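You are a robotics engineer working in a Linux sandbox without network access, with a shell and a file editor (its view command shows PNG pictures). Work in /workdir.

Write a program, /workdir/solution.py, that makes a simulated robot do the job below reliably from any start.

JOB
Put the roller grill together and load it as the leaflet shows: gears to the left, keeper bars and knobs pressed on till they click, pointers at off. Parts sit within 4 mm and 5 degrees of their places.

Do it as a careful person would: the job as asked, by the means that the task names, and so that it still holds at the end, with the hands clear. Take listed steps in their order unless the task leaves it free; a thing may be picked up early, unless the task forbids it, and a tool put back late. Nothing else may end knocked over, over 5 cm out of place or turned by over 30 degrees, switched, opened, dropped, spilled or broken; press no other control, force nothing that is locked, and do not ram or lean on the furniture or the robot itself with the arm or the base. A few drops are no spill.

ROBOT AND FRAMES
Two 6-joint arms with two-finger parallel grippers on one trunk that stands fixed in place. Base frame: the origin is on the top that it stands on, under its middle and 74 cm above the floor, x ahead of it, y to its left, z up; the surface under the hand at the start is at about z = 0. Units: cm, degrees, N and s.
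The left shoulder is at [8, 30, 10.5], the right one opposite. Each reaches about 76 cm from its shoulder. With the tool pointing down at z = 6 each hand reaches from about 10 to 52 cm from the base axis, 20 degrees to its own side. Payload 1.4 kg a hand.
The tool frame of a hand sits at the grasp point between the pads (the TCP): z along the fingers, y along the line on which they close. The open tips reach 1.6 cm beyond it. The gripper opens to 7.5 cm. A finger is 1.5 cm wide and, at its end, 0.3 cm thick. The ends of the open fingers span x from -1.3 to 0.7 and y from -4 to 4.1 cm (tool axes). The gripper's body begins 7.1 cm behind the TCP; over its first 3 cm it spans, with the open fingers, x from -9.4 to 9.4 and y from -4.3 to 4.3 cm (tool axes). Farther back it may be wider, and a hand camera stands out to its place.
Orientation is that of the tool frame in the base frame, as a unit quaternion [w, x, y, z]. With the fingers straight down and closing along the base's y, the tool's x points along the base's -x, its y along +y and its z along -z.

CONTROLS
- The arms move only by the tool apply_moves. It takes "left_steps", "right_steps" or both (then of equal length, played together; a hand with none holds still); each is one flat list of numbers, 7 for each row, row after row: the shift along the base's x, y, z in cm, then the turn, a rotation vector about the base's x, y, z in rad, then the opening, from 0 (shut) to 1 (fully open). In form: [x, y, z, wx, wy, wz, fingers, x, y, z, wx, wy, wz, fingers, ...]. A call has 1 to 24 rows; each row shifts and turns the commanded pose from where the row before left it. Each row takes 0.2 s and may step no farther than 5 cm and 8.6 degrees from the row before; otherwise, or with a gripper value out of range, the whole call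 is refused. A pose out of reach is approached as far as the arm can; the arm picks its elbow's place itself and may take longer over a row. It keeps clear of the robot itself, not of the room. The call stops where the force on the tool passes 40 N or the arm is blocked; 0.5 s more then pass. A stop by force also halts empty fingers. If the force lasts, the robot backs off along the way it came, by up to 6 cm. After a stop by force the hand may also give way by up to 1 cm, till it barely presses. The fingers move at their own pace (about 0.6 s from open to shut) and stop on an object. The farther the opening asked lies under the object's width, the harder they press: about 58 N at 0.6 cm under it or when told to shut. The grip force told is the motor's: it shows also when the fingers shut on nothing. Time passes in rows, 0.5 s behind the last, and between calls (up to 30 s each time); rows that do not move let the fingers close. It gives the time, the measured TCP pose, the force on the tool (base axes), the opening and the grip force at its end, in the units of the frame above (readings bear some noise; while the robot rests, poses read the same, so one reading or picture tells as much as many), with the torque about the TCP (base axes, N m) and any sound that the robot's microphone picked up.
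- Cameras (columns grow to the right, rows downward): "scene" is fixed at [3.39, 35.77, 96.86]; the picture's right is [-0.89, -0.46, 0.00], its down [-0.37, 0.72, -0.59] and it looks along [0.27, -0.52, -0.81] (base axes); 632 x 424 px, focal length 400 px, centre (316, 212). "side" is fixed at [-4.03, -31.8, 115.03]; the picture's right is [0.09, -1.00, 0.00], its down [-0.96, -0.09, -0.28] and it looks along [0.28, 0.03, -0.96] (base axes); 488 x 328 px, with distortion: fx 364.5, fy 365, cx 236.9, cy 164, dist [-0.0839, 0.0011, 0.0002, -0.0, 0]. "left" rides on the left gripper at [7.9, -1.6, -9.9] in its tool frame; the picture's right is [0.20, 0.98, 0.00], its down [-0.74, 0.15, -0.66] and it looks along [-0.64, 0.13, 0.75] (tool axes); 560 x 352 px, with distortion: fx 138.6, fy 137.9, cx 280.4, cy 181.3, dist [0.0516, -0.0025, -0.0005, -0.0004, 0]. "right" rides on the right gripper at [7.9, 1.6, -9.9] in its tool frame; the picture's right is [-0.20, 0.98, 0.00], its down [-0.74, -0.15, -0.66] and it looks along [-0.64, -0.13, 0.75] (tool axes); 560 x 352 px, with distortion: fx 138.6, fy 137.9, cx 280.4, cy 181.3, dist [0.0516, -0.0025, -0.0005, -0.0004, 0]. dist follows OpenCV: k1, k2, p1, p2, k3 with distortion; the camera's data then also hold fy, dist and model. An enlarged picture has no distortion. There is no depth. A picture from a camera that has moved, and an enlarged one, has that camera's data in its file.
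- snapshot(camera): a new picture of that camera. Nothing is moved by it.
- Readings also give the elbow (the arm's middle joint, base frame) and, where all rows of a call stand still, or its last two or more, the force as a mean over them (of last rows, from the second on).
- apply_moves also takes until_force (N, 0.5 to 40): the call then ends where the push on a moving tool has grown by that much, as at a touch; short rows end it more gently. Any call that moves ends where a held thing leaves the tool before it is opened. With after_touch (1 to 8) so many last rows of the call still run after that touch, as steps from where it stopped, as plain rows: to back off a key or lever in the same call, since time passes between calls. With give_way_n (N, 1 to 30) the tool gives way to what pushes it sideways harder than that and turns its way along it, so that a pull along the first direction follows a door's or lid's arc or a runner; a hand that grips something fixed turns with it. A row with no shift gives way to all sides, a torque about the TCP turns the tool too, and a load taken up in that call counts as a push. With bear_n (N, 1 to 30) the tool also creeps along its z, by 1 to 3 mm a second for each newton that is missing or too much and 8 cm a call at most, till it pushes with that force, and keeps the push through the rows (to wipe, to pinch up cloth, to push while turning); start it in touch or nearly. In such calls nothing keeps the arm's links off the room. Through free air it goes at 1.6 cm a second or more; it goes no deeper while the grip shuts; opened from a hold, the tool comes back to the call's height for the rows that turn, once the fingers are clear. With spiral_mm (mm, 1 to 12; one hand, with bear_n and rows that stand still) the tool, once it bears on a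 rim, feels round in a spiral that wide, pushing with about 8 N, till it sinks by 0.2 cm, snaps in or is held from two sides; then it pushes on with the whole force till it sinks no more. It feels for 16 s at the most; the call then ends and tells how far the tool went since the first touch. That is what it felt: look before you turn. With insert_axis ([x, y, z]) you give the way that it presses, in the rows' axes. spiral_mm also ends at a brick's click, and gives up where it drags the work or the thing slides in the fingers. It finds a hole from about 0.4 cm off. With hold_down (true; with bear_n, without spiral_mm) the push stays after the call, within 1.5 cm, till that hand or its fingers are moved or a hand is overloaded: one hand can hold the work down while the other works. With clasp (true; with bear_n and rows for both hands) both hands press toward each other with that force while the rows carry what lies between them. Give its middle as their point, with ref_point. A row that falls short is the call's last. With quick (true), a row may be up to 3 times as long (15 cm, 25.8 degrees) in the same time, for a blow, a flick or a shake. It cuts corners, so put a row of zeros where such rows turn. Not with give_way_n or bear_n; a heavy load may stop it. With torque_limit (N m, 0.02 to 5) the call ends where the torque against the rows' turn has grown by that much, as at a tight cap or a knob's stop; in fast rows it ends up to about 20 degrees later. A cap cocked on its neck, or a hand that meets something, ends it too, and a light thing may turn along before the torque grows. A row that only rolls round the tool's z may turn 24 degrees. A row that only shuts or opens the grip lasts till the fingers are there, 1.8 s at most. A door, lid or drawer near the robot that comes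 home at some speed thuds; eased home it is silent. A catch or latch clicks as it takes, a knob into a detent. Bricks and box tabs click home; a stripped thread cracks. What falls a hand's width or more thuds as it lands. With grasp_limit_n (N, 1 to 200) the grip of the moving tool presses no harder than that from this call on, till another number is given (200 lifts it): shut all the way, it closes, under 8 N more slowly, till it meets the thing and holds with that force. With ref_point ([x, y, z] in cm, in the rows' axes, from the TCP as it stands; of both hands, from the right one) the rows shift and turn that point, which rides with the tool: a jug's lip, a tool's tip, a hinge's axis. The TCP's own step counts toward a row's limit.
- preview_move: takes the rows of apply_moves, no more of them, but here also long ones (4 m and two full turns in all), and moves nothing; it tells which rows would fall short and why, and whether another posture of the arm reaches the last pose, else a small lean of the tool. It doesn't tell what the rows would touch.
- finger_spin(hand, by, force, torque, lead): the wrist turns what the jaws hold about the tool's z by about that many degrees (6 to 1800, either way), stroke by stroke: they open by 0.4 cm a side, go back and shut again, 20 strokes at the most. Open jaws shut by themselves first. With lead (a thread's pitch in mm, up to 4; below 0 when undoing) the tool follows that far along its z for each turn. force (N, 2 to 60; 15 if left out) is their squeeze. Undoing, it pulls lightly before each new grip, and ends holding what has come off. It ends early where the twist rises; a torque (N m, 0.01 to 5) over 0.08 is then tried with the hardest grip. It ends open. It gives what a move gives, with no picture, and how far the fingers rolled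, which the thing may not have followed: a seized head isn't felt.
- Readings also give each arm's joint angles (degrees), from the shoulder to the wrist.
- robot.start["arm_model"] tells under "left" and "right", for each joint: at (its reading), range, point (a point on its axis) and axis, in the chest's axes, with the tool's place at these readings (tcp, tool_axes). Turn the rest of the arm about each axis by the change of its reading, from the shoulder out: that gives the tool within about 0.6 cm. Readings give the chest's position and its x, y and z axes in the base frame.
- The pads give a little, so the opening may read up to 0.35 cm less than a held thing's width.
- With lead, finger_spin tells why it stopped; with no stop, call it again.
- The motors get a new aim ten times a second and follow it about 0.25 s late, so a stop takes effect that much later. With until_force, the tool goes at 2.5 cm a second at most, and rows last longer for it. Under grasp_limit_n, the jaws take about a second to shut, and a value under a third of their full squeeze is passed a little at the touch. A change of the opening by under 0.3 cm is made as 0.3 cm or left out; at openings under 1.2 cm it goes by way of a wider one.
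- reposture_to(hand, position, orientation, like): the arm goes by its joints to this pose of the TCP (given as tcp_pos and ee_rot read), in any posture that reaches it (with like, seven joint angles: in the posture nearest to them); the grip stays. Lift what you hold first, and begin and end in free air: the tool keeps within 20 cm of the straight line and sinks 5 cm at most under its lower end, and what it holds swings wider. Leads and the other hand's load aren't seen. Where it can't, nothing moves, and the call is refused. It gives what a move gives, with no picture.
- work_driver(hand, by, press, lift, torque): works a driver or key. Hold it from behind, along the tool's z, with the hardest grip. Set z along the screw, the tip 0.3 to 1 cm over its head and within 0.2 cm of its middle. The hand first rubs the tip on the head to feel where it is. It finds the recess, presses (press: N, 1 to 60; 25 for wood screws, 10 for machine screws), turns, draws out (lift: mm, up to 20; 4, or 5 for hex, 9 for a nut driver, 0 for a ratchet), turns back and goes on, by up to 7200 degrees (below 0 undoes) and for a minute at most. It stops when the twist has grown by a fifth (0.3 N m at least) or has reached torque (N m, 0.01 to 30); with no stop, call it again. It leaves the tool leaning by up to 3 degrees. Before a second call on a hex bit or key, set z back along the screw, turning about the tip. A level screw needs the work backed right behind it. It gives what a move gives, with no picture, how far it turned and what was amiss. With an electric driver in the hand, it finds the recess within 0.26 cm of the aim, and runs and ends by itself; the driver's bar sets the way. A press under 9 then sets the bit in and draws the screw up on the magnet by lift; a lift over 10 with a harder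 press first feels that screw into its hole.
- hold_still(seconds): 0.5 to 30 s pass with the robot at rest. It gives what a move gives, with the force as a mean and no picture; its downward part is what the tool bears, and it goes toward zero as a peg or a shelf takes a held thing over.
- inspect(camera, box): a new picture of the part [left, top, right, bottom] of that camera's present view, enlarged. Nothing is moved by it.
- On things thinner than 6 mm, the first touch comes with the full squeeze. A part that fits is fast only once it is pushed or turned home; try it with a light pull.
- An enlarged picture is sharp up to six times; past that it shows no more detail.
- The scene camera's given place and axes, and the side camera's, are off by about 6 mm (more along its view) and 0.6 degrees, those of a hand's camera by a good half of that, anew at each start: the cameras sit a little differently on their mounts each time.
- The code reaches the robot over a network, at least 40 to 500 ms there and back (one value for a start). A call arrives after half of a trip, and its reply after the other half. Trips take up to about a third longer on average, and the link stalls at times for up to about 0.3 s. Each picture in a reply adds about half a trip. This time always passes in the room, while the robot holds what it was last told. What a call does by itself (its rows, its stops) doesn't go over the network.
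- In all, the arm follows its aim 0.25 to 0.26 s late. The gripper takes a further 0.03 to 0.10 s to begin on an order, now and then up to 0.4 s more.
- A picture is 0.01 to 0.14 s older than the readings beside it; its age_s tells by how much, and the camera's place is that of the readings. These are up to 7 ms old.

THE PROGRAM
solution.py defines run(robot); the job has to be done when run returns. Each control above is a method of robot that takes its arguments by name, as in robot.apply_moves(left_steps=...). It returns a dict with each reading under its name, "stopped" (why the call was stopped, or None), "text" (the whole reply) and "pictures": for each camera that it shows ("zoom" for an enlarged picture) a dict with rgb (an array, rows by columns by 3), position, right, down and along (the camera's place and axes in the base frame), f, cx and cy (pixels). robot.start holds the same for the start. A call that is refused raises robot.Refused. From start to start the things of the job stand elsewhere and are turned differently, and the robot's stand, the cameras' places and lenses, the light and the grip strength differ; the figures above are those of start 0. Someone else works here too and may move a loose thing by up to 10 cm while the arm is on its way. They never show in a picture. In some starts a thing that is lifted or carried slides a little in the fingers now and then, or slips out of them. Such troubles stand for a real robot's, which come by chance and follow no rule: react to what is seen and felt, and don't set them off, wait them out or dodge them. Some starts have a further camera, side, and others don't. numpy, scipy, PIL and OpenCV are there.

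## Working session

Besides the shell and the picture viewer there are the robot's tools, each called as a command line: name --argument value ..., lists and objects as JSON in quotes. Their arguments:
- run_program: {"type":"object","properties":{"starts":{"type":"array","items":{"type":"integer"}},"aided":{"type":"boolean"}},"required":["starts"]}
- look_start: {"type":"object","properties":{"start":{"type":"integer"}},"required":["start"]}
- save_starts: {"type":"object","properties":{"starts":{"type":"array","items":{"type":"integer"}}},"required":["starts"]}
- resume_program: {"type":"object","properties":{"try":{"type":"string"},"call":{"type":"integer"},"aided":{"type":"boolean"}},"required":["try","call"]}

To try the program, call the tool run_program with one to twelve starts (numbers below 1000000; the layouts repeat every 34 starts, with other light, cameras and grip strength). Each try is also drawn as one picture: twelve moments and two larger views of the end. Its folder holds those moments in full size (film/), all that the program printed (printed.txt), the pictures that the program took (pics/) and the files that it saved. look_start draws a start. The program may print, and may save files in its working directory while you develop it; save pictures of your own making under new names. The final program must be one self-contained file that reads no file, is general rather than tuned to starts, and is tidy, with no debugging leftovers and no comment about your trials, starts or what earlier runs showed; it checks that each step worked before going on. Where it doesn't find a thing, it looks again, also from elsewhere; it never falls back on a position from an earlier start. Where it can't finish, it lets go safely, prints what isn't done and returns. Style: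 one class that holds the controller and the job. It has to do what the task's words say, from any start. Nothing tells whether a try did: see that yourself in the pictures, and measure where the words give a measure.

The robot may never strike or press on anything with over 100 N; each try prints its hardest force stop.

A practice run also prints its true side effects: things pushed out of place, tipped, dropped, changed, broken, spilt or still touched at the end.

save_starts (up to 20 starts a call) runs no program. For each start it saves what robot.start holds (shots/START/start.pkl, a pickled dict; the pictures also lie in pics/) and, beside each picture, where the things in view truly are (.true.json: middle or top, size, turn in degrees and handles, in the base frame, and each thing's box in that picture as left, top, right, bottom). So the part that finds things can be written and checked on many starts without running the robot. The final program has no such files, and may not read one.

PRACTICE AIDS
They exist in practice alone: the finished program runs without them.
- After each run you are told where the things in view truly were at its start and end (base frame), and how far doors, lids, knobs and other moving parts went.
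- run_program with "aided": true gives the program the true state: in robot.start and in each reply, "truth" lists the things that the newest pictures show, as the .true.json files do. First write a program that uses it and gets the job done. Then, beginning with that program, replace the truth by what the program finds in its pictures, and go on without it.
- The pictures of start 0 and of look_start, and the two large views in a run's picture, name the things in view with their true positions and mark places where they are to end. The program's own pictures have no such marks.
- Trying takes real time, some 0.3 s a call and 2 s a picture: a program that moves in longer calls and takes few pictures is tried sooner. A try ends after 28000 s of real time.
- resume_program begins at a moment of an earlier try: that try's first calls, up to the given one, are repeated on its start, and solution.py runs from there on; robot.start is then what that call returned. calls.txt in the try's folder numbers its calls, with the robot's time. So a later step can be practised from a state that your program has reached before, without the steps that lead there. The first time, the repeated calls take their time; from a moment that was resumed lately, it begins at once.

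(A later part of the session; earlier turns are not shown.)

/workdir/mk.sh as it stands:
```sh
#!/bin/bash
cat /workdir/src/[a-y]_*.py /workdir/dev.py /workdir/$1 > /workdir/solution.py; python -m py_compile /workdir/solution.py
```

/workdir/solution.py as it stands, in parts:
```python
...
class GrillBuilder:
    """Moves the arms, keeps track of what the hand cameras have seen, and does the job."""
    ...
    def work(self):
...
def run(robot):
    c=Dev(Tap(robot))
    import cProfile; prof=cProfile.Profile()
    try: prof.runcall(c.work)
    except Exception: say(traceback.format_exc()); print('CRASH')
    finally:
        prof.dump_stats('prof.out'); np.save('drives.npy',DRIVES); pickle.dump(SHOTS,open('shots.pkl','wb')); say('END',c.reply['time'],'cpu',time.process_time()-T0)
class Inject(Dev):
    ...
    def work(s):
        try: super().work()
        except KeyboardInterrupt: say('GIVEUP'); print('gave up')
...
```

```bash
cd /workdir; cat src/h_job.py
```

```text
    # ------------------------------------------------------------ taking and placing

    def approach(self, kind, seat):
        """Chooses a thing for the seat and a way to bring it there, and looks at it from close above."""
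        things = [thing for thing in self.loose(kind) if self.in_grill(thing)] or self.loose(kind)
        tolerance = 0.5
        for _ in range(9):
            plan = self.plan(things, seat)
            arm, before = plan.arm, plan.thing.pose
            arm.opening, tool, self.focus = kind.width + 2.5, before @ plan.grasp, before[:3, 3] * (1, 1, 0)
            descent = angles_for(arm, backed_off(tool, np.linspace(plan.rise, 0, 7)[:, None]))[0]
            if not (self.attempt(self.hover, arm, backed_off(tool, plan.rise)) and self.allowed(arm, descent)):
                self.tried += [tool] * 4
                continue
            things = [plan.thing]
            self.sight_loose(arm, plan.thing, True)
            if length(offset(kind, plan.thing.pose, before) * (1, 1, 1, 0, 5, 5)) < tolerance:
                return plan
            tolerance += 0.2
        raise Setback(f"no hand gets at the {kind.name}")

    def grasp(self, plan):
        arm, thing, kind = plan.arm, plan.thing, plan.thing.kind
        self.tried.append(thing.pose @ plan.grasp)
        arm.opening = kind.width + kind.gap
        self.steer(arm, np.eye(4), backed_off(thing.pose @ plan.grasp, LIFT), 0.4, 2)
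        self.sight_loose(arm, thing, False)
        for rise, tolerance, tries in ((LIFT / 2, 0.2, 4), (0.6, 0.3, 1), (0, 0.15, 5)):
            self.steer(arm, np.eye(4), backed_off(thing.pose @ plan.grasp, rise), tolerance, tries)
        self.set_fingers(arm, 0, kind.squeeze)
        require(kind is PAN or abs(arm.width - kind.width) < 0.5, f"the fingers missed the {kind.name}")
        thing.grip, thing.ideal, thing.width = inverse(arm.hand) @ thing.pose, inverse(plan.grasp), arm.width
        arm.load, thing.origin = thing, thing.pose

    def fetch(self, kind, seat):
        """Takes a thing for the seat into a hand that can bring it there, and gives that arm. A knob on its shaft stays on it."""
        for _ in range(4):
            plan = self.approach(kind, seat)
            self.grasp(plan)
            self.latched &= kind is KNOB and self.in_grill(plan.thing)
            if self.latched:
                return plan.arm
            self.lift(plan.arm, plan.rise)
            if kind is KEEPER and plan.arm.width < kind.width - 0.19:
                self.tip_over(plan.arm)
                continue
            self.sight_load(plan.arm, self.picture(plan.arm, bounds(kind, plan.thing.pose, 1.5)), (1, 3))
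            if plan.spot is None:
                return plan.arm
            self.lay_down(plan.arm, plan.spot)
        raise Setback(f"the {kind.name} can't be passed on to its place")

    def let_go(self, arm, gap, rise):
        thing, arm.load = arm.load, None
        self.set_fingers(arm, thing.kind.width + gap)
        self.lift(arm, rise)

    def lay_down(self, arm, spot):
        thing, kind = arm.load, arm.load.kind
        tool = self.stations(arm, thing, spot, inverse(thing.grip)[None], LIFT, kind.gap)[1][0]
        place = tool @ thing.grip
        self.hover(arm, pose(LIFT * Z) @ tool)
        self.attempt(self.sight_load, arm, self.picture(arm, bounds(kind, thing.pose, 1.5)))
        self.steer(arm, thing.grip, pose(1.2 * Z) @ place, 0.3, 2)
        self.attempt(self.slide, arm, pose((kind.drop / 2 - 0.1) * Z) @ place @ inverse(thing.grip), 0.4)
        require(arm.load, self.trouble)
        self.let_go(arm, kind.gap, LIFT + 1)
        thing.pose = levelled(kind, thing.pose)

    def lay_aside(self, arm):
        """Lays the held thing on a free spot of the table, or else back where it was."""
        thing, grasps = arm.load, inverse(arm.load.grip)[None]
        spots = self.free_spots(thing, [([[0 if other is arm else np.inf] for other in self.arms], grasps)]) + [(thing.origin, HOPELESS / 2)]
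        costs = [self.stations(arm, thing, spot, grasps, LIFT, thing.kind.gap)[0][0] + cost for spot, cost in spots]
        for index in np.argsort(costs)[:5]:
            if arm.load and costs[index] < HOPELESS:
                self.attempt(self.lay_down, arm, spots[index][0])
        require(not arm.load, f"there is no room to lay the {thing.kind.name} down")

    def set_down(self, arm):
        """Lowers the held thing where it is, till it rests on something, and lets go of it."""
        while arm.load.pose[2, 3] > arm.load.kind.height + 0.5:
            height = arm.hand[2, 3]
            self.slide(arm, pose(-Z) @ arm.hand, 0.5)
            if arm.hand[2, 3] > height - 0.4:
                break
        self.let_go(arm, arm.load.kind.gap, LIFT + 1)

    def tip_over(self, arm):
        """Stands a keeper bar that lay on its side on its edge, so far rolled that it falls onto its face."""
        thing, grip = arm.load, arm.load.ideal
        thing.kind, thing.grip, thing.ideal = KEEPER_ON_EDGE, *[grip @ spins(Y, TIPPING)] * 2
        try:
            self.lay_aside(arm)
        finally:
            thing.kind, thing.grip, thing.ideal = KEEPER, grip, grip

    def height_over(self, thing, seat):
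        return thing.pose[2, 3] - (self.grill.pose @ seat)[2, 3]

    def guide(self, arm, seat, stop, tolerance, tries):
        """Brings the held thing to an offset from its seat, in short steps; it must not hang up on the way."""
        thing, kind = arm.load, arm.load.kind
        here, stop = offset(kind, thing.pose, self.grill.pose @ seat)[:3], np.add(stop, kind.drop * Z)
        clear = kind.stops[0][2] + kind.drop
        if here[2] < clear + 1.5:
            for point in np.linspace(here, stop, int(length(stop - here) / 0.8) + 2)[1:-1]:
                self.steer(arm, thing.grip, self.grill.pose @ pose(point) @ seat, 0.13, 2)
                require(point[2] > clear or self.height_over(thing, seat) < point[2] + 0.6, f"the {kind.name} hangs up")
        self.steer(arm, thing.grip, self.grill.pose @ pose(stop) @ seat, tolerance, tries)

    def line_up(self, arm, seat, stop):
        """Steers and looks by turns till the held thing stands at an offset from its seat."""
        kind = arm.load.kind
        lever = max(length(kind.shape.corners).max(), 2.5)
        for count, tolerance in enumerate((0.11, 0.12, 0.14, 0.17, 0.2, 0.25, 0.3, 0.35)):
            self.guide(arm, seat, stop, 0.09, 4)
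            before = self.grill.pose
            error = self.sight_seat(arm, seat) - np.r_[np.add(stop, kind.drop * Z), 0, 0, 0]
            if count:
                self.move_grill(before @ untwist(0.6 * twist(inverse(before) @ self.grill.pose)))
            if length(error * (1, 1, 0.3, 0, 0, 0.7 * lever)) < tolerance:
                return
        raise Setback(f"the {kind.name} can't be lined up")

    def press(self, arm, seat):
        """Pushes the held thing down, harder and harder, till it clicks, and opens the fingers; again if the catch lets go."""
        thing, kind = arm.load, arm.load.kind
        for _ in range(4):
            for force in (8, 13, 18, 23, 27):
                perched = force > 13 and self.height_over(thing, seat) > 0.15
                if self.latched or perched or not self.bear(arm, thing.pose[:3, 3], force):
                    break
            self.bear(arm, thing.pose[:3, 3], 0)
            require(self.latched, f"the {kind.name} didn't click")
            if kind is KNOB:
                self.attempt(self.trim, arm, seat)
            self.set_fingers(arm, kind.width + kind.play)
            if self.latched:
                return
            self.set_fingers(arm, 0)
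        raise Setback(f"the {kind.name} doesn't stay clicked")

    def trim(self, arm, seat):
        """Turns a knob that is on its shaft till it points the right way."""
        for _ in range(4):
            error = self.sight_seat(arm, seat)[5]
            if abs(error) < 1.5 * DEGREE:
                break
            self.steer(arm, arm.load.grip, arm.load.pose @ spins(Z, -error), 0.12, 2)

    def present(self, arm, seat):
        """Carries the held thing to the grill and lines it up with its seat."""
        thing, kind = arm.load, arm.load.kind
        costs, tools = self.seat_stations(arm, thing, seat, inverse(thing.grip)[None])
        require(costs[0] < HOPELESS, f"the hand can't get the {kind.name} to its place")
        renaming = inverse(tools[0] @ thing.grip) @ self.grill.pose @ pose(kind.drop * Z) @ seat
        thing.grip, thing.ideal = thing.grip @ renaming, thing.ideal @ renaming
        self.hover(arm, pose((kind.stops[0][2] + 0.7) * Z) @ tools[0])
        self.sight_seat(arm, seat, True)
        self.guide(arm, seat, np.add(kind.stops[0], 0.9 * Z), 0.25, 4)
        self.sight_seat(arm, seat)
        for stop in kind.stops:
            self.line_up(arm, seat, stop)
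        self.latched = False

    def centre(self, arm, seat):
        """Checks that the held thing is down in its seat, and makes up for a drift to the side."""
        kind = arm.load.kind
        for count in range(3):
            error = self.sight_seat(arm, seat)[:3] - kind.drop * Z
            if length(error[:2]) < 0.7 * kind.slack or count == 2:
                break
            self.guide(arm, seat, (0, 0, max(error[2], 0)), 0.12, 2)
        require(length(error[:2]) < kind.slack + 0.15 and error[2] < 1, f"the {kind.name} doesn't go into its place")

    def mount(self, arm, seat):
        """Puts the held thing into its seat."""
        kind, lags = arm.load.kind, arm.lags
        if not self.latched:
            self.present(arm, seat)
            lags = arm.lags
            self.attempt(self.guide, arm, seat, (0, 0, 0), 0.15, 2)
            require(arm.load, self.trouble)
        (self.press if kind.clicks else self.centre)(arm, seat)
        arm.lags = lags

    def confirm(self, arm, thing, seat):
        """Looks, if need be from several sides, whether a thing sits in its seat; till then it counts as loose."""
        kind, errors = thing.kind, []
        thing.seat, thing.pose = None, self.grill.pose @ seat
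        require(self.latched or not kind.clicks, f"the catch of the {kind.name} has let go")
        for count in range(4):
            if count == 2:
                self.attempt(self.find_grill)
            if count or kind is KNOB:
                self.attempt(self.look_from_above, arm, bounds(kind, self.grill.pose @ seat, 2), 22)
            if self.attempt(self.sight_placed, arm, thing, seat):
                errors.append(offset(kind, thing.pose, self.grill.pose @ seat))
                error = np.median(errors, axis=0)
                if length(error[:3] * (1, 1, 0.5 if kind.clicks else 1)) < kind.slack and np.abs(error[3:]).max() < 2.8 * DEGREE:
                    thing.seat = seat
                    return self.move_grill(self.grill.pose)
        thing.pose = levelled(kind, thing.pose)
        raise Setback(f"the {kind.name} doesn't sit in its place")

    def withdraw(self, arm):
        """After a setback: gets a hand that is low down clear of what it was working on."""
        arm.lags = LAGS
        if not arm.load and arm.opening == 0:
            self.set_fingers(arm, arm.width + 1)
        over_grill = distance(carry(inverse(self.grill.pose), arm.hand[:3, 3]), [around(GRILL.blocks)]) < 4
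        rise = (WALL_TOP + 7 if over_grill else 8) - arm.hand[2, 3]
        if rise > 1:
            self.lift(arm, rise)
        if arm.load:
            arm.load.grip, self.latched = arm.load.ideal, False

    # ------------------------------------------------------------ the job

    def bring(self, kind, seat):
        """One try at getting a thing of this kind into the seat."""
        arm = self.fetch(kind, seat)
        thing, self.grill_known = arm.load, False
        for _ in range(3):
            require(arm.load, self.trouble)
            if self.attempt(self.mount, arm, seat):
                self.attempt(self.let_go, arm, kind.play, max(5, WALL_TOP + 3 - arm.hand[2, 3]))
                return self.confirm(arm, thing, seat)
            self.withdraw(arm)
            self.find_grill()
        raise self.trouble

    def recover(self, kind, failures):
        """Frees the hands and looks again at the grill and at the loose things, the more widely the more has failed."""
        for arm in self.arms:
            self.attempt(self.withdraw, arm)
            if arm.load:
                self.lay_aside(arm)
        self.find_grill()
        for thing in self.loose(kind) * (failures >= 2):
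            thing.score = kind.sure
        self.search([self.focus], [kind], 0)
        if self.missing(kind):
            self.attempt(self.seek_astray, kind, self.focus)
        self.search(self.quarters(8) if failures >= 2 else [], [kind], 6)
        if self.missing(kind) or failures >= 2:
            self.seek_astray(kind, self.drop_zone)

    def install(self, kind, seat):
        """Gets a thing of this kind into the seat, and tells how many tries failed before that."""
        self.tried, self.latched = [], False
        for failures in range(9):
            if self.attempt(self.bring, kind, seat):
                return failures
            trouble = self.trouble
            self.attempt(self.recover, kind, failures)
            require(not any(arm.load for arm in self.arms), self.trouble)
        raise trouble

    def review(self, kind):
        """Checks again that the things of a kind are still in their seats."""
        arm = self.look_near(self.grill_bounds(0), 25)
        for thing in self.seated(kind):
            self.attempt(self.confirm, arm, thing, thing.seat)

    def fill_seats(self, kind):
        """Does one step of the leaflet. After any trouble, it reviews the things that no catch holds in place."""
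        self.drop_zone = self.grill.pose[:3, 3] * (1, 1, 0)
        for _ in range(3):
            failures = sum(self.install(kind, seat) for seat in self.vacant(kind))
            if failures and not kind.clicks:
                self.attempt(self.review, kind)
        require(not self.vacant(kind), self.trouble)

    def assemble(self):
        for arm in self.arms:
            self.settle(arm)
        for arm in self.arms:
            self.park(arm)
        require(any(self.attempt(self.calibrate) for _ in range(3)), self.trouble)
        self.find_leaflet()
        self.search(self.quarters(0), PARTS, 10)
        self.unseen = []
        for kind in PARTS:
            self.fill_seats(kind)

    def work(self):
        if not self.attempt(self.assemble):
            left = [f"{len(self.vacant(kind))} x {kind.name}" for kind in PARTS if self.vacant(kind)]
            print(f"Stopped: {self.trouble}. Not in place: {', '.join(left)}.")
        for arm in self.arms:
            if arm.load and not self.attempt(self.lay_aside, arm) and arm.load:
                self.attempt(self.set_down, arm)
            self.attempt(self.park, arm)
```

```bash
cd /workdir; cat > mkfinal.sh <<'EOF'
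#!/bin/bash
cd /workdir
{ cat src/[a-y]_*.py; printf '\n\ndef run(robot):\n    GrillBuilder(robot).work()\n'; } > solution.py
python -m py_compile solution.py
EOF
chmod +x mkfinal.sh; cat x0.py; cat ed.py; ./mk.sh x0.py; tail -c 300 solution.py; df -h /workdir | tail -1; du -sh runs
```

```text
import os
def path(f): return '/workdir/'+f if os.path.exists('/workdir/'+f) else f'/workdir/src/{f}.py'
def sub(f,a,b):
    f=path(f); s=open(f).read(); assert s.count(a)==1,(f,s.count(a),a); open(f,'w').write(s.replace(a,b))
def cut(f,a,b,new):
    """replace from marker a up to (not including) marker b"""
    f=path(f); s=open(f).read(); i=s.index(a); j=s.index(b,i+1) if b else len(s); open(f,'w').write(s[:i]+new+s[j:])
prof=cProfile.Profile()
    try: prof.runcall(c.work)
    except Exception: say(traceback.format_exc()); print('CRASH')
    finally:
        prof.dump_stats('prof.out'); np.save('drives.npy',DRIVES); pickle.dump(SHOTS,open('shots.pkl','wb')); say('END',c.reply['time'],'cpu',time.process_time()-T0)

/dev/vda        252G   14G   68G  18% /
13G	runs
```

run_program --starts '[397,398,399,402,406,407,408,409,410,411,412,413]'

```text
start 397: the program ran to its end; ended at 1159 s after 863 calls; force stops 0; side effects: none; picture: runs/053_start397/film.png
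truly, at the start (base frame, cm): roller grill middle [31.8, -9.3, 5.6], turned -84.0 degrees; drip pan middle [27.7, -36.8, 1.2], turned -90.0 degrees; steel roller middle [18.8, 22.6, 1.4], turned -94.0 degrees; steel roller middle [30.7, 23.9, 2.7], turned -92.0 degrees; steel roller middle [35.5, 23.7, 2.7], turned -92.0 degrees; steel roller middle [40.3, 23.6, 2.7], turned -92.0 degrees; steel roller middle [45.1, 23.4, 2.7], turned -92.0 degrees; bratwurst middle [59.8, -32.8, 2.1], turned -2.0 degrees; bratwurst middle [59.6, -37.2, 2.1], turned -2.0 degrees; bratwurst middle [47.2, -59.2, 1.1], turned 159.0 degrees; bratwurst middle [59.3, -46.0, 2.1], turned -2.0 degrees; keeper bar middle [32.3, -49.0, 0.7], turned -90.0 degrees; dial knob middle [54.9, 23.3, 1.0], turned 158.0 degrees; keeper bar middle [26.7, -54.2, 0.7], turned 83.0 degrees; dial knob middle [51.6, 34.1, 1.0], turned 102.0 degrees; roller rest middle [35.5, 23.7, 1.4], turned -92.0 degrees
truly, at the end (base frame, cm): roller grill middle [31.9, -9.8, 5.6], turned -82.0 degrees; drip pan middle [31.3, -13.4, 2.4], turned -82.0 degrees; steel roller middle [39.6, -12.5, 7.8], turned -82.0 degrees; steel roller middle [28.9, -13.9, 7.8], turned -82.0 degrees; steel roller middle [36.0, -13.2, 7.8], turned -82.0 degrees; steel roller middle [32.4, -13.6, 7.8], turned -82.0 degrees; steel roller middle [25.3, -14.6, 7.8], turned -82.0 degrees; bratwurst middle [27.1, -14.3, 9.3], turned 98.0 degrees; bratwurst middle [34.2, -13.3, 9.4], turned 98.0 degrees; bratwurst middle [37.8, -12.9, 9.3], turned -82.0 degrees; bratwurst middle [30.6, -13.7, 9.4], turned 98.0 degrees; keeper bar middle [30.9, -3.4, 10.7], turned -82.0 degrees; dial knob middle [26.1, 0.4, 11.0], turned -82.0 degrees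; keeper bar middle [34.0, -23.8, 10.7], turned 98.0 degrees; dial knob middle [35.6, 1.9, 11.0], turned -82.0 degrees; roller rest middle [35.6, 23.8, 1.4], turned -92.0 degrees

start 398: the program ran to its end; ended at 1324 s after 761 calls; force stops 0; side effects: none; picture: runs/053_start398/film.png
truly, at the start (base frame, cm): roller grill middle [36.7, -9.0, 5.6], turned -94.0 degrees; drip pan middle [31.6, -38.4, 1.2], turned -96.0 degrees; steel roller middle [18.9, 16.2, 1.4], turned 78.0 degrees; steel roller middle [31.7, 20.0, 2.7], turned -90.0 degrees; steel roller middle [36.5, 20.0, 2.7], turned -90.0 degrees; steel roller middle [41.3, 20.0, 2.7], turned -90.0 degrees; steel roller middle [46.1, 20.0, 2.7], turned -90.0 degrees; bratwurst middle [52.2, -32.5, 2.1], turned -2.0 degrees; bratwurst middle [52.1, -36.9, 2.1], turned -2.0 degrees; bratwurst middle [52.5, -55.7, 1.1], turned -16.0 degrees; bratwurst middle [51.8, -45.7, 2.1], turned -2.0 degrees; keeper bar middle [30.9, -54.6, 0.7], turned 95.0 degrees; dial knob middle [54.5, 22.2, 1.0], turned -114.0 degrees; keeper bar middle [26.4, -62.6, 0.7], turned -85.0 degrees; dial knob middle [55.5, 33.6, 1.0], turned -13.0 degrees; roller rest middle [36.5, 20.0, 1.4], turned -90.0 degrees
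truly, at the end (base frame, cm): roller grill middle [36.7, -9.0, 5.6], turned -94.0 degrees; drip pan middle [35.6, -12.7, 2.4], turned -94.0 degrees; steel roller middle [29.3, -12.2, 7.8], turned -94.0 degrees; steel roller middle [43.7, -13.1, 7.8], turned -94.0 degrees; steel roller middle [36.5, -12.6, 7.8], turned -94.0 degrees; steel roller middle [40.1, -12.9, 7.8], turned -94.0 degrees; steel roller middle [32.8, -12.7, 7.8], turned -94.0 degrees; bratwurst middle [34.7, -12.6, 9.3], turned 86.0 degrees; bratwurst middle [41.9, -13.3, 9.3], turned 86.0 degrees; bratwurst middle [31.1, -12.4, 9.4], turned 86.0 degrees; bratwurst middle [38.3, -12.9, 9.3], turned 86.0 degrees; keeper bar middle [35.8, -23.1, 10.7], turned 86.0 degrees; dial knob middle [33.3, 2.2, 11.0], turned -94.0 degrees; keeper bar middle [37.1, -2.5, 10.7], turned -94.0 degrees; dial knob middle [42.8, 1.6, 11.0], turned -93.0 degrees; sausage board middle [52.0, -39.1, 1.1], turned -2.0 degrees

start 399: the program ran to its end; ended at 1090 s after 780 calls; force stops 0; side effects: none; picture: runs/053_start399/film.png
truly, at the start (base frame, cm): roller grill middle [32.2, -19.6, 5.6], turned -86.0 degrees; drip pan middle [29.9, -47.3, 1.2], turned -95.0 degrees; steel roller middle [16.5, 13.9, 1.4], turned 67.0 degrees; steel roller middle [29.2, 9.4, 2.7], turned -85.0 degrees; steel roller middle [34.0, 9.8, 2.7], turned -85.0 degrees; steel roller middle [38.8, 10.2, 2.7], turned -85.0 degrees; steel roller middle [43.6, 10.6, 2.7], turned -85.0 degrees; bratwurst middle [54.1, -44.5, 2.1], turned -10.0 degrees; bratwurst middle [53.4, -48.9, 2.1], turned -10.0 degrees; bratwurst middle [52.7, -53.2, 2.1], turned -10.0 degrees; bratwurst middle [51.2, -62.5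, 1.5], turned 55.0 degrees; keeper bar middle [27.0, -62.6, 0.7], turned -91.0 degrees; dial knob middle [60.4, 13.8, 1.0], turned 157.0 degrees; keeper bar middle [17.8, -66.9, 0.7], turned -87.0 degrees; dial knob middle [51.2, 27.0, 1.0], turned 27.0 degrees; roller rest middle [34.0, 9.8, 1.4], turned -85.0 degrees
truly, at the end (base frame, cm): roller grill middle [32.2, -19.6, 5.6], turned -86.0 degrees; drip pan middle [31.4, -23.4, 2.4], turned -87.0 degrees; steel roller middle [39.7, -23.0, 7.8], turned -86.0 degrees; steel roller middle [36.0, -23.2, 7.8], turned -86.0 degrees; steel roller middle [32.4, -23.4, 7.8], turned -86.0 degrees; steel roller middle [28.8, -23.6, 7.8], turned -86.0 degrees; steel roller middle [25.2, -23.7, 7.8], turned -87.0 degrees; bratwurst middle [37.8, -22.9, 9.3], turned 94.0 degrees; bratwurst middle [34.2, -22.9, 9.3], turned 94.0 degrees; bratwurst middle [30.6, -23.5, 9.4], turned 94.0 degrees; bratwurst middle [27.0, -23.7, 9.4], turned -86.0 degrees; keeper bar middle [31.8, -13.1, 10.7], turned -87.0 degrees; dial knob middle [27.3, -8.9, 11.0], turned -86.0 degrees; keeper bar middle [33.1, -33.7, 10.7], turned -87.0 degrees; dial knob middle [36.9, -8.3, 11.0], turned -85.0 degrees; sausage board middle [53.1, -51.1, 1.1], turned -10.0 degrees

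start 402: the program ran to its end; ended at 1125 s after 757 calls; force stops 0; side effects: none; picture: runs/053_start402/film.png
truly, at the start (base frame, cm): roller grill middle [39.5, 6.8, 5.6], turned -89.0 degrees; drip pan middle [32.9, -20.0, 1.2], turned -84.0 degrees; steel roller middle [18.4, 39.2, 1.4], turned -110.0 degrees; steel roller middle [29.0, 36.5, 2.7], turned -87.0 degrees; steel roller middle [33.8, 36.7, 2.7], turned -87.0 degrees; steel roller middle [38.6, 37.0, 2.7], turned -87.0 degrees; steel roller middle [43.4, 37.3, 2.7], turned -87.0 degrees; bratwurst middle [56.1, -19.1, 2.1], turned -3.0 degrees; bratwurst middle [59.8, -23.7, 2.1], turned -178.0 degrees; bratwurst middle [55.6, -27.9, 2.1], turned -3.0 degrees; bratwurst middle [50.7, -39.7, 1.1], turned -27.0 degrees; keeper bar middle [31.5, -38.8, 0.7], turned -116.0 degrees; dial knob middle [61.0, 33.8, 1.0], turned -171.0 degrees; keeper bar middle [39.8, -50.5, 0.7], turned -100.0 degrees; dial knob middle [57.8, 43.4, 1.0], turned -169.0 degrees; roller rest middle [33.8, 36.7, 1.4], turned -87.0 degrees
truly, at the end (base frame, cm): roller grill middle [39.5, 6.8, 5.6], turned -89.0 degrees; drip pan middle [38.6, 3.0, 2.4], turned -89.0 degrees; steel roller middle [32.3, 2.8, 7.8], turned -89.0 degrees; steel roller middle [35.9, 2.8, 7.8], turned -89.0 degrees; steel roller middle [39.6, 2.8, 7.8], turned -89.0 degrees; steel roller middle [46.8, 3.2, 7.8], turned -89.0 degrees; steel roller middle [43.1, 3.0, 7.8], turned -89.0 degrees; bratwurst middle [37.7, 3.2, 9.3], turned 91.0 degrees; bratwurst middle [34.1, 3.0, 9.4], turned -89.0 degrees; bratwurst middle [41.3, 3.1, 9.4], turned 91.0 degrees; bratwurst middle [45.0, 3.1, 9.3], turned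 91.0 degrees; keeper bar middle [39.7, -7.3, 10.7], turned -89.0 degrees; dial knob middle [35.0, 17.7, 11.0], turned -89.0 degrees; keeper bar middle [39.3, 13.3, 10.7], turned -89.0 degrees; dial knob middle [44.6, 17.9, 11.0], turned -89.0 degrees; roller rest middle [33.9, 36.7, 1.4], turned -87.0 degrees

start 406: the program ran to its end; ended at 1056 s after 749 calls; force stops 0; side effects: none; picture: runs/053_start406/film.png
truly, at the start (base frame, cm): roller grill middle [38.3, -19.8, 5.6], turned -84.0 degrees; drip pan middle [31.6, -46.8, 1.2], turned -90.0 degrees; steel roller middle [15.9, 2.6, 1.4], turned -45.0 degrees; steel roller middle [29.7, 10.1, 2.7], turned -81.0 degrees; steel roller middle [34.4, 10.8, 2.7], turned -81.0 degrees; steel roller middle [39.2, 11.6, 2.7], turned -81.0 degrees; steel roller middle [43.9, 12.3, 2.7], turned -81.0 degrees; bratwurst middle [51.3, -43.1, 2.1], turned 3.0 degrees; bratwurst middle [65.2, -48.9, 1.1], turned -99.0 degrees; bratwurst middle [51.8, -51.9, 2.1], turned 3.0 degrees; bratwurst middle [52.0, -61.6, 1.5], turned -113.0 degrees; keeper bar middle [32.7, -61.9, 0.7], turned -90.0 degrees; dial knob middle [54.6, 8.4, 1.0], turned 161.0 degrees; keeper bar middle [27.8, -68.4, 0.7], turned 76.0 degrees; dial knob middle [59.1, 16.5, 1.0], turned -54.0 degrees; roller rest middle [34.4, 10.8, 1.4], turned -81.0 degrees
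truly, at the end (base frame, cm): roller grill middle [38.3, -19.8, 5.6], turned -84.0 degrees; drip pan middle [37.6, -23.4, 2.4], turned -84.0 degrees; steel roller middle [45.8, -22.8, 7.8], turned -84.0 degrees; steel roller middle [42.3, -23.1, 7.8], turned -84.0 degrees; steel roller middle [38.6, -23.5, 7.8], turned -84.0 degrees; steel roller middle [35.1, -23.8, 7.8], turned -84.0 degrees; steel roller middle [31.5, -24.3, 7.8], turned -84.0 degrees; bratwurst middle [44.0, -22.9, 9.4], turned -84.0 degrees; bratwurst middle [33.2, -24.0, 9.3], turned -84.0 degrees; bratwurst middle [40.5, -23.4, 9.3], turned 96.0 degrees; bratwurst middle [36.9, -23.8, 9.4], turned 96.0 degrees; keeper bar middle [37.6, -13.3, 10.7], turned -84.0 degrees; dial knob middle [33.0, -9.3, 11.0], turned -84.0 degrees; keeper bar middle [39.7, -33.8, 10.7], turned 96.0 degrees; dial knob middle [42.6, -8.3, 11.0], turned -84.0 degrees; sausage board middle [51.6, -49.7, 1.1], turned 3.0 degrees

start 407: the program ran to its end; ended at 1367 s after 764 calls; force stops 0; side effects: none; picture: runs/053_start407/film.png
truly, at the start (base frame, cm): roller grill middle [34.4, -7.7, 5.6], turned -89.0 degrees; drip pan middle [24.9, -36.3, 1.2], turned -86.0 degrees; steel roller middle [26.0, 22.6, 2.7], turned -80.0 degrees; steel roller middle [30.7, 23.4, 2.7], turned -80.0 degrees; steel roller middle [35.4, 24.3, 2.7], turned -80.0 degrees; steel roller middle [40.1, 25.1, 2.7], turned -80.0 degrees; steel roller middle [44.9, 25.9, 2.7], turned -80.0 degrees; bratwurst middle [51.9, -33.1, 2.1], turned 13.0 degrees; bratwurst middle [54.1, -55.2, 1.1], turned 12.0 degrees; bratwurst middle [54.0, -41.6, 2.1], turned 13.0 degrees; bratwurst middle [33.7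, -62.8, 1.1], turned 143.0 degrees; keeper bar middle [32.1, -49.6, 0.7], turned -89.0 degrees; dial knob middle [57.1, 20.1, 1.0], turned 152.0 degrees; keeper bar middle [25.9, -54.1, 0.7], turned -87.0 degrees; dial knob middle [58.4, 36.0, 1.0], turned -163.0 degrees; roller rest middle [35.4, 24.3, 1.4], turned -80.0 degrees
truly, at the end (base frame, cm): roller grill middle [34.4, -7.7, 5.6], turned -89.0 degrees; drip pan middle [33.6, -11.4, 2.4], turned -89.0 degrees; steel roller middle [34.5, -11.6, 7.8], turned -89.0 degrees; steel roller middle [38.1, -11.4, 7.8], turned -89.0 degrees; steel roller middle [41.7, -11.3, 7.8], turned -89.0 degrees; steel roller middle [30.9, -11.7, 7.8], turned -89.0 degrees; steel roller middle [27.3, -11.8, 7.8], turned -89.0 degrees; bratwurst middle [32.7, -11.4, 9.3], turned 91.0 degrees; bratwurst middle [29.0, -11.5, 9.4], turned 91.0 degrees; bratwurst middle [36.3, -11.3, 9.4], turned 91.0 degrees; bratwurst middle [39.9, -11.4, 9.3], turned -89.0 degrees; keeper bar middle [34.7, -21.8, 10.7], turned -89.0 degrees; dial knob middle [30.0, 3.3, 11.0], turned -89.0 degrees; keeper bar middle [34.3, -1.2, 10.7], turned -89.0 degrees; dial knob middle [39.6, 3.4, 11.0], turned -88.0 degrees; sausage board middle [53.5, -39.5, 1.1], turned 13.0 degrees

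start 408: the program ran to its end; ended at 1167 s after 748 calls; force stops 0; side effects: none; picture: runs/053_start408/film.png
truly, at the start (base frame, cm): roller grill middle [33.8, -18.8, 5.6], turned -89.0 degrees; drip pan middle [32.6, -47.3, 1.2], turned -86.0 degrees; steel roller middle [14.6, 8.5, 2.7], turned -78.0 degrees; steel roller middle [19.3, 9.5, 2.7], turned -78.0 degrees; steel roller middle [23.9, 10.6, 2.7], turned -78.0 degrees; steel roller middle [28.6, 11.6, 2.7], turned -78.0 degrees; steel roller middle [33.3, 12.6, 2.7], turned -78.0 degrees; bratwurst middle [57.6, -45.5, 2.1], turned 13.0 degrees; bratwurst middle [61.0, -57.0, 1.7], turned 120.0 degrees; bratwurst middle [33.0, -74.8, 1.1], turned -20.0 degrees; bratwurst middle [54.2, -69.1, 1.1], turned 164.0 degrees; keeper bar middle [32.7, -60.9, 0.7], turned -88.0 degrees; dial knob middle [47.7, 14.5, 1.0], turned -149.0 degrees; keeper bar middle [31.1, -66.6, 0.7], turned -91.0 degrees; dial knob middle [55.9, 18.4, 1.0], turned -140.0 degrees; roller rest middle [23.9, 10.6, 1.4], turned -78.0 degrees
truly, at the end (base frame, cm): roller grill middle [33.8, -18.8, 5.6], turned -89.0 degrees; drip pan middle [33.2, -22.5, 2.4], turned -89.0 degrees; steel roller middle [41.1, -22.3, 7.8], turned -89.0 degrees; steel roller middle [37.4, -22.5, 7.8], turned -89.0 degrees; steel roller middle [33.9, -22.4, 7.8], turned -89.0 degrees; steel roller middle [30.3, -22.5, 7.8], turned -89.0 degrees; steel roller middle [26.6, -22.6, 7.8], turned -89.0 degrees; bratwurst middle [35.6, -22.3, 9.4], turned 91.0 degrees; bratwurst middle [32.1, -22.5, 9.4], turned -89.0 degrees; bratwurst middle [39.2, -22.4, 9.3], turned 91.0 degrees; bratwurst middle [28.4,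 -22.6, 9.3], turned 91.0 degrees; keeper bar middle [33.6, -12.3, 10.7], turned -89.0 degrees; dial knob middle [39.0, -7.7, 11.0], turned -88.0 degrees; keeper bar middle [34.0, -32.9, 10.7], turned -89.0 degrees; dial knob middle [29.4, -7.9, 11.0], turned -90.0 degrees

start 409: the program ran to its end; ended at 1084 s after 724 calls; force stops 0; side effects: none; picture: runs/053_start409/film.png
truly, at the start (base frame, cm): roller grill middle [34.4, 1.0, 5.6], turned -96.0 degrees; drip pan middle [33.0, -26.1, 1.2], turned -87.0 degrees; steel roller middle [22.0, 38.0, 1.4], turned 76.0 degrees; steel roller middle [31.1, 32.4, 2.7], turned -88.0 degrees; steel roller middle [35.9, 32.6, 2.7], turned -88.0 degrees; steel roller middle [40.7, 32.8, 2.7], turned -88.0 degrees; steel roller middle [45.5, 33.0, 2.7], turned -88.0 degrees; bratwurst middle [53.9, -22.4, 2.1], turned -5.0 degrees; bratwurst middle [53.5, -26.8, 2.1], turned -5.0 degrees; bratwurst middle [54.3, -46.6, 1.1], turned 179.0 degrees; bratwurst middle [27.0, -51.9, 1.1], turned -22.0 degrees; keeper bar middle [33.6, -39.9, 0.7], turned -93.0 degrees; dial knob middle [55.8, 35.0, 1.0], turned -147.0 degrees; keeper bar middle [32.5, -44.4, 0.7], turned -90.0 degrees; dial knob middle [63.5, 35.8, 1.0], turned 92.0 degrees; roller rest middle [35.9, 32.6, 1.4], turned -88.0 degrees
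truly, at the end (base frame, cm): roller grill middle [34.4, 1.0, 5.6], turned -96.0 degrees; drip pan middle [33.2, -2.7, 2.4], turned -97.0 degrees; steel roller middle [26.8, -2.0, 7.8], turned -96.0 degrees; steel roller middle [37.5, -3.2, 7.8], turned -97.0 degrees; steel roller middle [34.0, -2.9, 7.8], turned -96.0 degrees; steel roller middle [41.2, -3.6, 7.8], turned -96.0 degrees; steel roller middle [30.4, -2.4, 7.8], turned -96.0 degrees; bratwurst middle [32.2, -2.4, 9.3], turned 84.0 degrees; bratwurst middle [35.8, -3.0, 9.4], turned 84.0 degrees; bratwurst middle [28.6, -2.0, 9.4], turned -96.0 degrees; bratwurst middle [39.3, -3.4, 9.3], turned 83.0 degrees; keeper bar middle [32.8, -13.0, 10.7], turned -97.0 degrees; dial knob middle [41.0, 11.4, 11.0], turned -96.0 degrees; keeper bar middle [35.1, 7.5, 10.7], turned 84.0 degrees; dial knob middle [31.5, 12.4, 11.0], turned -96.0 degrees; roller rest middle [35.9, 32.6, 1.4], turned -88.0 degrees

start 410: the program ran to its end; ended at 1060 s after 724 calls; force stops 0; side effects: none; picture: runs/053_start410/film.png
truly, at the start (base frame, cm): roller grill middle [37.1, 0.0, 5.6], turned -95.0 degrees; drip pan middle [27.0, -28.1, 1.2], turned -90.0 degrees; steel roller middle [25.5, 33.8, 2.7], turned -89.0 degrees; steel roller middle [30.3, 33.8, 2.7], turned -89.0 degrees; steel roller middle [35.1, 33.9, 2.7], turned -89.0 degrees; steel roller middle [39.9, 33.9, 2.7], turned -89.0 degrees; steel roller middle [44.7, 34.0, 2.7], turned -89.0 degrees; bratwurst middle [52.4, -25.1, 2.1], turned -4.0 degrees; bratwurst middle [65.0, -28.0, 1.1], turned -77.0 degrees; bratwurst middle [52.1, -47.8, 1.1], turned -142.0 degrees; bratwurst middle [51.4, -38.2, 2.1],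 turned -4.0 degrees; keeper bar middle [32.5, -39.8, 0.7], turned -90.0 degrees; dial knob middle [54.4, 42.0, 1.0], turned -93.0 degrees; keeper bar middle [33.1, -51.1, 0.7], turned -58.0 degrees; dial knob middle [62.8, 39.5, 1.0], turned -157.0 degrees; roller rest middle [35.1, 33.9, 1.4], turned -89.0 degrees
truly, at the end (base frame, cm): roller grill middle [37.1, 0.0, 5.6], turned -95.0 degrees; drip pan middle [35.9, -3.7, 2.4], turned -95.0 degrees; steel roller middle [33.2, -3.6, 7.8], turned -95.0 degrees; steel roller middle [36.8, -3.7, 7.8], turned -95.0 degrees; steel roller middle [40.4, -4.1, 7.8], turned -95.0 degrees; steel roller middle [44.0, -4.4, 7.8], turned -95.0 degrees; steel roller middle [29.6, -3.3, 7.8], turned -95.0 degrees; bratwurst middle [38.6, -3.9, 9.3], turned 85.0 degrees; bratwurst middle [31.4, -3.4, 9.3], turned -95.0 degrees; bratwurst middle [35.0, -3.6, 9.4], turned -95.0 degrees; bratwurst middle [42.2, -4.4, 9.3], turned 85.0 degrees; keeper bar middle [36.0, -14.0, 10.7], turned -95.0 degrees; dial knob middle [43.4, 10.5, 11.0], turned -94.0 degrees; keeper bar middle [37.7, 6.5, 10.7], turned -95.0 degrees; dial knob middle [33.8, 11.3, 11.0], turned -94.0 degrees; roller rest middle [35.0, 33.9, 1.4], turned -89.0 degrees

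start 411: the program ran to its end; ended at 1667 s after 1034 calls; force stops 0; side effects: none; picture: runs/053_start411/film.png
truly, at the start (base frame, cm): roller grill middle [35.7, -18.5, 5.6], turned -91.0 degrees; drip pan middle [18.7, -46.8, 1.2], turned -90.0 degrees; steel roller middle [17.0, 5.0, 1.4], turned 100.0 degrees; steel roller middle [31.2, 13.4, 2.7], turned -81.0 degrees; steel roller middle [36.0, 14.2, 2.7], turned -81.0 degrees; steel roller middle [40.7, 14.9, 2.7], turned -81.0 degrees; steel roller middle [45.5, 15.7, 2.7], turned -81.0 degrees; bratwurst middle [61.9, -42.3, 1.6], turned -179.0 degrees; bratwurst middle [55.0, -67.4, 1.1], turned -41.0 degrees; bratwurst middle [51.5, -51.0, 2.1], turned -3.0 degrees; bratwurst middle [51.3, -55.4, 2.1], turned -3.0 degrees; keeper bar middle [32.3, -62.8, 0.7], turned -92.0 degrees; dial knob middle [55.4, 10.3, 1.0], turned -98.0 degrees; keeper bar middle [29.8, -71.9, 0.7], turned -119.0 degrees; dial knob middle [64.7, 13.9, 1.0], turned -76.0 degrees; roller rest middle [36.0, 14.2, 1.4], turned -81.0 degrees
truly, at the end (base frame, cm): roller grill middle [35.7, -18.5, 5.6], turned -91.0 degrees; drip pan middle [34.9, -22.1, 2.4], turned -91.0 degrees; steel roller middle [42.9, -22.4, 7.8], turned -91.0 degrees; steel roller middle [39.2, -22.2, 7.8], turned -91.0 degrees; steel roller middle [35.7, -22.1, 7.8], turned -91.0 degrees; steel roller middle [28.4, -21.9, 7.8], turned -91.0 degrees; steel roller middle [32.1, -22.2, 7.8], turned -91.0 degrees; bratwurst middle [33.9, -22.2, 9.3], turned 89.0 degrees; bratwurst middle [30.2, -22.1, 9.3], turned -91.0 degrees; bratwurst middle [41.0, -22.3, 9.3], turned 89.0 degrees; bratwurst middle [37.4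, -22.2, 9.4], turned -91.0 degrees; keeper bar middle [35.8, -12.0, 10.7], turned -91.0 degrees; dial knob middle [41.3, -7.6, 11.0], turned -91.0 degrees; keeper bar middle [35.5, -32.6, 10.7], turned -91.0 degrees; dial knob middle [31.7, -7.4, 11.0], turned -90.0 degrees; sausage board middle [51.7, -48.9, 1.1], turned -3.0 degrees

start 412: the program ran to its end; ended at 1025 s after 744 calls; force stops 0; side effects: none; picture: runs/053_start412/film.png
truly, at the start (base frame, cm): roller grill middle [37.2, -4.1, 5.6], turned -98.0 degrees; drip pan middle [25.2, -32.5, 1.2], turned -94.0 degrees; steel roller middle [26.2, 25.5, 2.7], turned -74.0 degrees; steel roller middle [30.9, 26.8, 2.7], turned -74.0 degrees; steel roller middle [35.5, 28.0, 2.7], turned -74.0 degrees; steel roller middle [40.1, 29.3, 2.7], turned -74.0 degrees; steel roller middle [44.7, 30.6, 2.7], turned -74.0 degrees; bratwurst middle [53.7, -30.5, 2.1], turned -3.0 degrees; bratwurst middle [60.2, -52.0, 1.1], turned 47.0 degrees; bratwurst middle [53.2, -39.3, 2.1], turned -3.0 degrees; bratwurst middle [48.3, -48.1, 1.5], turned 113.0 degrees; keeper bar middle [28.2, -45.7, 0.7], turned -88.0 degrees; dial knob middle [53.8, 32.8, 1.0], turned -141.0 degrees; keeper bar middle [32.1, -52.7, 0.7], turned -90.0 degrees; dial knob middle [55.6, 43.7, 1.0], turned 45.0 degrees; roller rest middle [35.5, 28.0, 1.4], turned -74.0 degrees
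truly, at the end (base frame, cm): roller grill middle [37.2, -4.1, 5.6], turned -98.0 degrees; drip pan middle [35.8, -7.6, 2.4], turned -98.0 degrees; steel roller middle [33.0, -7.4, 7.8], turned -98.0 degrees; steel roller middle [43.8, -8.8, 7.8], turned -98.0 degrees; steel roller middle [36.6, -8.0, 7.8], turned -98.0 degrees; steel roller middle [40.2, -8.4, 7.8], turned -98.0 degrees; steel roller middle [29.5, -6.8, 7.8], turned -98.0 degrees; bratwurst middle [38.5, -8.0, 9.4], turned 82.0 degrees; bratwurst middle [31.2, -7.0, 9.4], turned 82.0 degrees; bratwurst middle [34.8, -7.8, 9.3], turned 82.0 degrees; bratwurst middle [42.0, -8.7, 9.3], turned -98.0 degrees; keeper bar middle [35.2, -18.0, 10.7], turned -98.0 degrees; dial knob middle [44.1, 6.1, 11.0], turned -98.0 degrees; keeper bar middle [38.1, 2.4, 10.7], turned -98.0 degrees; dial knob middle [34.6, 7.4, 11.0], turned -97.0 degrees; roller rest middle [35.5, 28.0, 1.4], turned -75.0 degrees

start 413: the program ran to its end; ended at 1113 s after 802 calls; force stops 0; side effects: none; picture: runs/053_start413/film.png
truly, at the start (base frame, cm): roller grill middle [39.2, -9.4, 5.6], turned -92.0 degrees; drip pan middle [29.0, -37.4, 1.2], turned -97.0 degrees; steel roller middle [13.3, 15.1, 1.4], turned 101.0 degrees; steel roller middle [29.2, 20.3, 2.7], turned -73.0 degrees; steel roller middle [33.8, 21.6, 2.7], turned -73.0 degrees; steel roller middle [38.4, 23.0, 2.7], turned -73.0 degrees; steel roller middle [43.0, 24.4, 2.7], turned -73.0 degrees; bratwurst middle [51.9, -32.1, 2.1], turned 1.0 degrees; bratwurst middle [52.0, -36.5, 2.1], turned 1.0 degrees; bratwurst middle [52.1, -40.9, 2.1], turned 1.0 degrees; bratwurst middle [65.5, -48.1, 1.1], turned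 -56.0 degrees; keeper bar middle [32.3, -51.5, 0.7], turned -91.0 degrees; dial knob middle [56.3, 20.0, 1.0], turned -71.0 degrees; keeper bar middle [21.3, -59.4, 0.7], turned 66.0 degrees; dial knob middle [62.3, 29.8, 1.0], turned 73.0 degrees; roller rest middle [33.8, 21.6, 1.4], turned -73.0 degrees
truly, at the end (base frame, cm): roller grill middle [39.2, -9.4, 5.6], turned -92.0 degrees; drip pan middle [38.3, -13.1, 2.4], turned -92.0 degrees; steel roller middle [31.8, -13.0, 7.8], turned -92.0 degrees; steel roller middle [42.7, -13.4, 7.8], turned -92.0 degrees; steel roller middle [46.3, -13.5, 7.8], turned -92.0 degrees; steel roller middle [35.5, -13.0, 7.8], turned -92.0 degrees; steel roller middle [39.1, -13.0, 7.8], turned -92.0 degrees; bratwurst middle [40.9, -13.2, 9.4], turned 88.0 degrees; bratwurst middle [44.5, -13.4, 9.3], turned 88.0 degrees; bratwurst middle [37.3, -13.2, 9.4], turned 88.0 degrees; bratwurst middle [33.7, -12.8, 9.3], turned 88.0 degrees; keeper bar middle [38.8, -23.5, 10.7], turned -92.0 degrees; dial knob middle [44.9, 1.5, 11.0], turned -90.0 degrees; keeper bar middle [39.3, -2.9, 10.7], turned 88.0 degrees; dial knob middle [35.3, 1.7, 11.0], turned -90.0 degrees; sausage board middle [52.0, -38.8, 1.1], turned 1.0 degrees
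```

```bash
cd /workdir; cp -r src old/src_1740; for d in runs/053_*; do echo "== $d"; grep -h "SETBACK\|STOP\|GIVEUP\|astray v\|NOTALL\|REVIEW\|relay" $d/log.txt | cut -c1-170; done; cat t73.py; python t73.py 053
```

```text
== runs/053_start397
[171] SETBACK in mount : the drip pan hangs up @ mount present line_up guide
[540] SETBACK in mount : the keeper bar didn't click @ mount press
== runs/053_start398
[425] SETBACK in bring : the keeper bar isn't where it was seen @ fetch grasp sight_loose sight_loose
== runs/053_start399
[396] STOP stopped in row 6 (right hand): the held thing left the tool; the commanded pose is now the measured one
[398] SETBACK in mount : the keeper bar slipped out of the fingers @ mount present hover travel drive drive send
[402] SETBACK in bring : the keeper bar slipped out of the fingers @ 
[503] PLAN knob left 6.93 [59.8 14.8 1 150] relay [11 8.6 1 70]
[508] PLAN knob left 6.52 [60 15.1 0.8 158] relay [14 8.6 1 78]
[659] STOP stopped in row 7 (right hand): the held thing left the tool; the commanded pose is now the measured one
[661] SETBACK in bring : the bratwurst slipped out of the fingers @ fetch lift drive drive send
[722] STOP stopped in row 8 (right hand): the held thing left the tool; the commanded pose is now the measured one
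[724] SETBACK in bring : the bratwurst slipped out of the fingers @ fetch lift drive drive send
[768] REVIEW bratwurst
[776] REVIEWED 0
== runs/053_start402
[317] PLAN roller left 4.61 [17.9 39.4 1.6 -109] relay [20 -15.1 1.4 131]
== runs/053_start406
[515] PLAN knob left 5.65 [54.1 8.9 0.8 160] relay [14 -8.7 1 60]
== runs/053_start407
[85] PLAN drip pan right 5.64 [24.8 -36.4 0.7 -86] relay [24.8 -36.4 1.2 94]
[415] STOP stopped in row 7 (right hand): the held thing left the tool; the commanded pose is now the measured one
[417] SETBACK in bring : the keeper bar slipped out of the fingers @ fetch lift drive drive send
[559] PLAN knob left 6.92 [57 20.6 0.8 137] relay [14 7 1 177]
[563] PLAN knob left 6.91 [57.1 20.8 0.9 153] relay [14 7 1 -167]
== runs/053_start408
[661] SETBACK in mount : the grill isn't where it was seen @ mount present sight_seat sight_seat sight_grill
[700] SETBACK in bring : the bratwurst doesn't sit in its place @ confirm
[740] REVIEW bratwurst
[746] REVIEWED 0
== runs/053_start409
[450] SETBACK in bring : the knob isn't where it was seen @ fetch grasp sight_loose sight_loose
[512] PLAN knob left 9.76 [63.7 35.9 1 91] relay [14 8.5 1 -49]
== runs/053_start410
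[90] PLAN drip pan right 8.69 [26.7 -28.3 0.7 -90] relay [32.7 -28.3 1.2 -90]
== runs/053_start411
[136] PLAN drip pan right 5.57 [18.6 -47.1 0.7 -90] relay [23 -46.4 1.2 70]
[142] PLAN drip pan right 5.65 [18.9 -46.5 1.1 -90] relay [23 -46.4 1.2 70]
[397] SETBACK in bring : the roller isn't where it was seen @ fetch approach sight_loose sight_loose
[423] astray v92 [27 41 0]
[460] astray v101 [36 -18 -0]
[460] SETBACK in bring : it can't be found @ fetch approach plan plan
[482] astray v106 [27 41 0]
[535] REVIEW roller
[542] REVIEWED 0
[778] STOP stopped in row 9 (right hand): the held thing left the tool; the commanded pose is now the measured one
[780] SETBACK in mount : the bratwurst slipped out of the fingers @ mount present hover travel drive drive send
[785] SETBACK in bring : the bratwurst slipped out of the fingers @ 
[886] SETBACK in bring : the bratwurst doesn't sit in its place @ confirm
[980] REVIEW bratwurst
[999] SETBACK in confirm : the bratwurst doesn't sit in its place @ 
[1000] REVIEWED 1
== runs/053_start412
[84] PLAN drip pan right 7.48 [25.7 -33.2 1.2 -95] relay [32 -32.4 1.2 -95]
== runs/053_start413
[340] PLAN roller right 4.72 [13 14.8 1.9 100] relay [20 -25.5 1.4 100]
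[349] PLAN roller right 4.72 [13.2 15.3 2 101] relay [20 -25.5 1.4 101]
[710] SETBACK in bring : the bratwurst doesn't sit in its place @ confirm
[792] REVIEW bratwurst
[798] REVIEWED 0
import glob,re,numpy as np,sys
np.set_printoptions(precision=2,suppress=True,linewidth=200)
for name in('drip pan','roller','keeper bar','knob','bratwurst'):
    rows=[]
    for f in sorted(sum([glob.glob(f'runs/{r}_*/log.txt') for r in sys.argv[1:]],[])):
        last=None
        for l in open(f):
            m=re.search(r' seat \[(.*)\]',l)
            if m: last=np.array(m[1].split(),float)
            m=re.search(f'CHECK {name} '+r'\[(.*)\]',l)
            if m and last is not None: rows.append(np.r_[last,np.array(m[1].split(),float)]); last=None
    r=np.array(rows); print(name,len(r),'mean',r[:,6:].mean(0),'sd',r[:,6:].std(0),'shift sd',(r[:,6:8]-r[:,:2]).std(0),'max',np.sort(np.hypot(r[:,6],r[:,7]))[-4:])
drip pan 12 mean [-0.11  0.06  0.03  0.33  0.15 -0.09] sd [0.11 0.12 0.04 0.41 0.25 0.48] shift sd [0.12 0.1 ] max [0.27 0.28 0.28 0.35]
roller 60 mean [-0.01  0.02  0.08  0.   -0.11  0.06] sd [0.09 0.05 0.05 0.   0.25 0.15] shift sd [0.06 0.04] max [0.2  0.22 0.24 0.24]
keeper bar 24 mean [-0.   -0.07  0.03 -0.32  0.34 -0.15] sd [0.09 0.07 0.08 0.36 0.73 0.23] shift sd [0.1  0.09] max [0.18 0.18 0.18 0.3 ]
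knob 24 mean [-0.02 -0.03  0.32 -0.02 -0.02  0.44] sd [0.05 0.06 0.12 0.28 0.26 0.62] shift sd [0.05 0.08] max [0.12 0.15 0.16 0.16]
bratwurst 52 mean [-0.07 -0.    0.05  0.   -0.06  0.03] sd [0.11 0.03 0.05 0.   0.19 0.2 ] shift sd [0.09 0.08] max [0.29 0.31 0.31 0.36]
```

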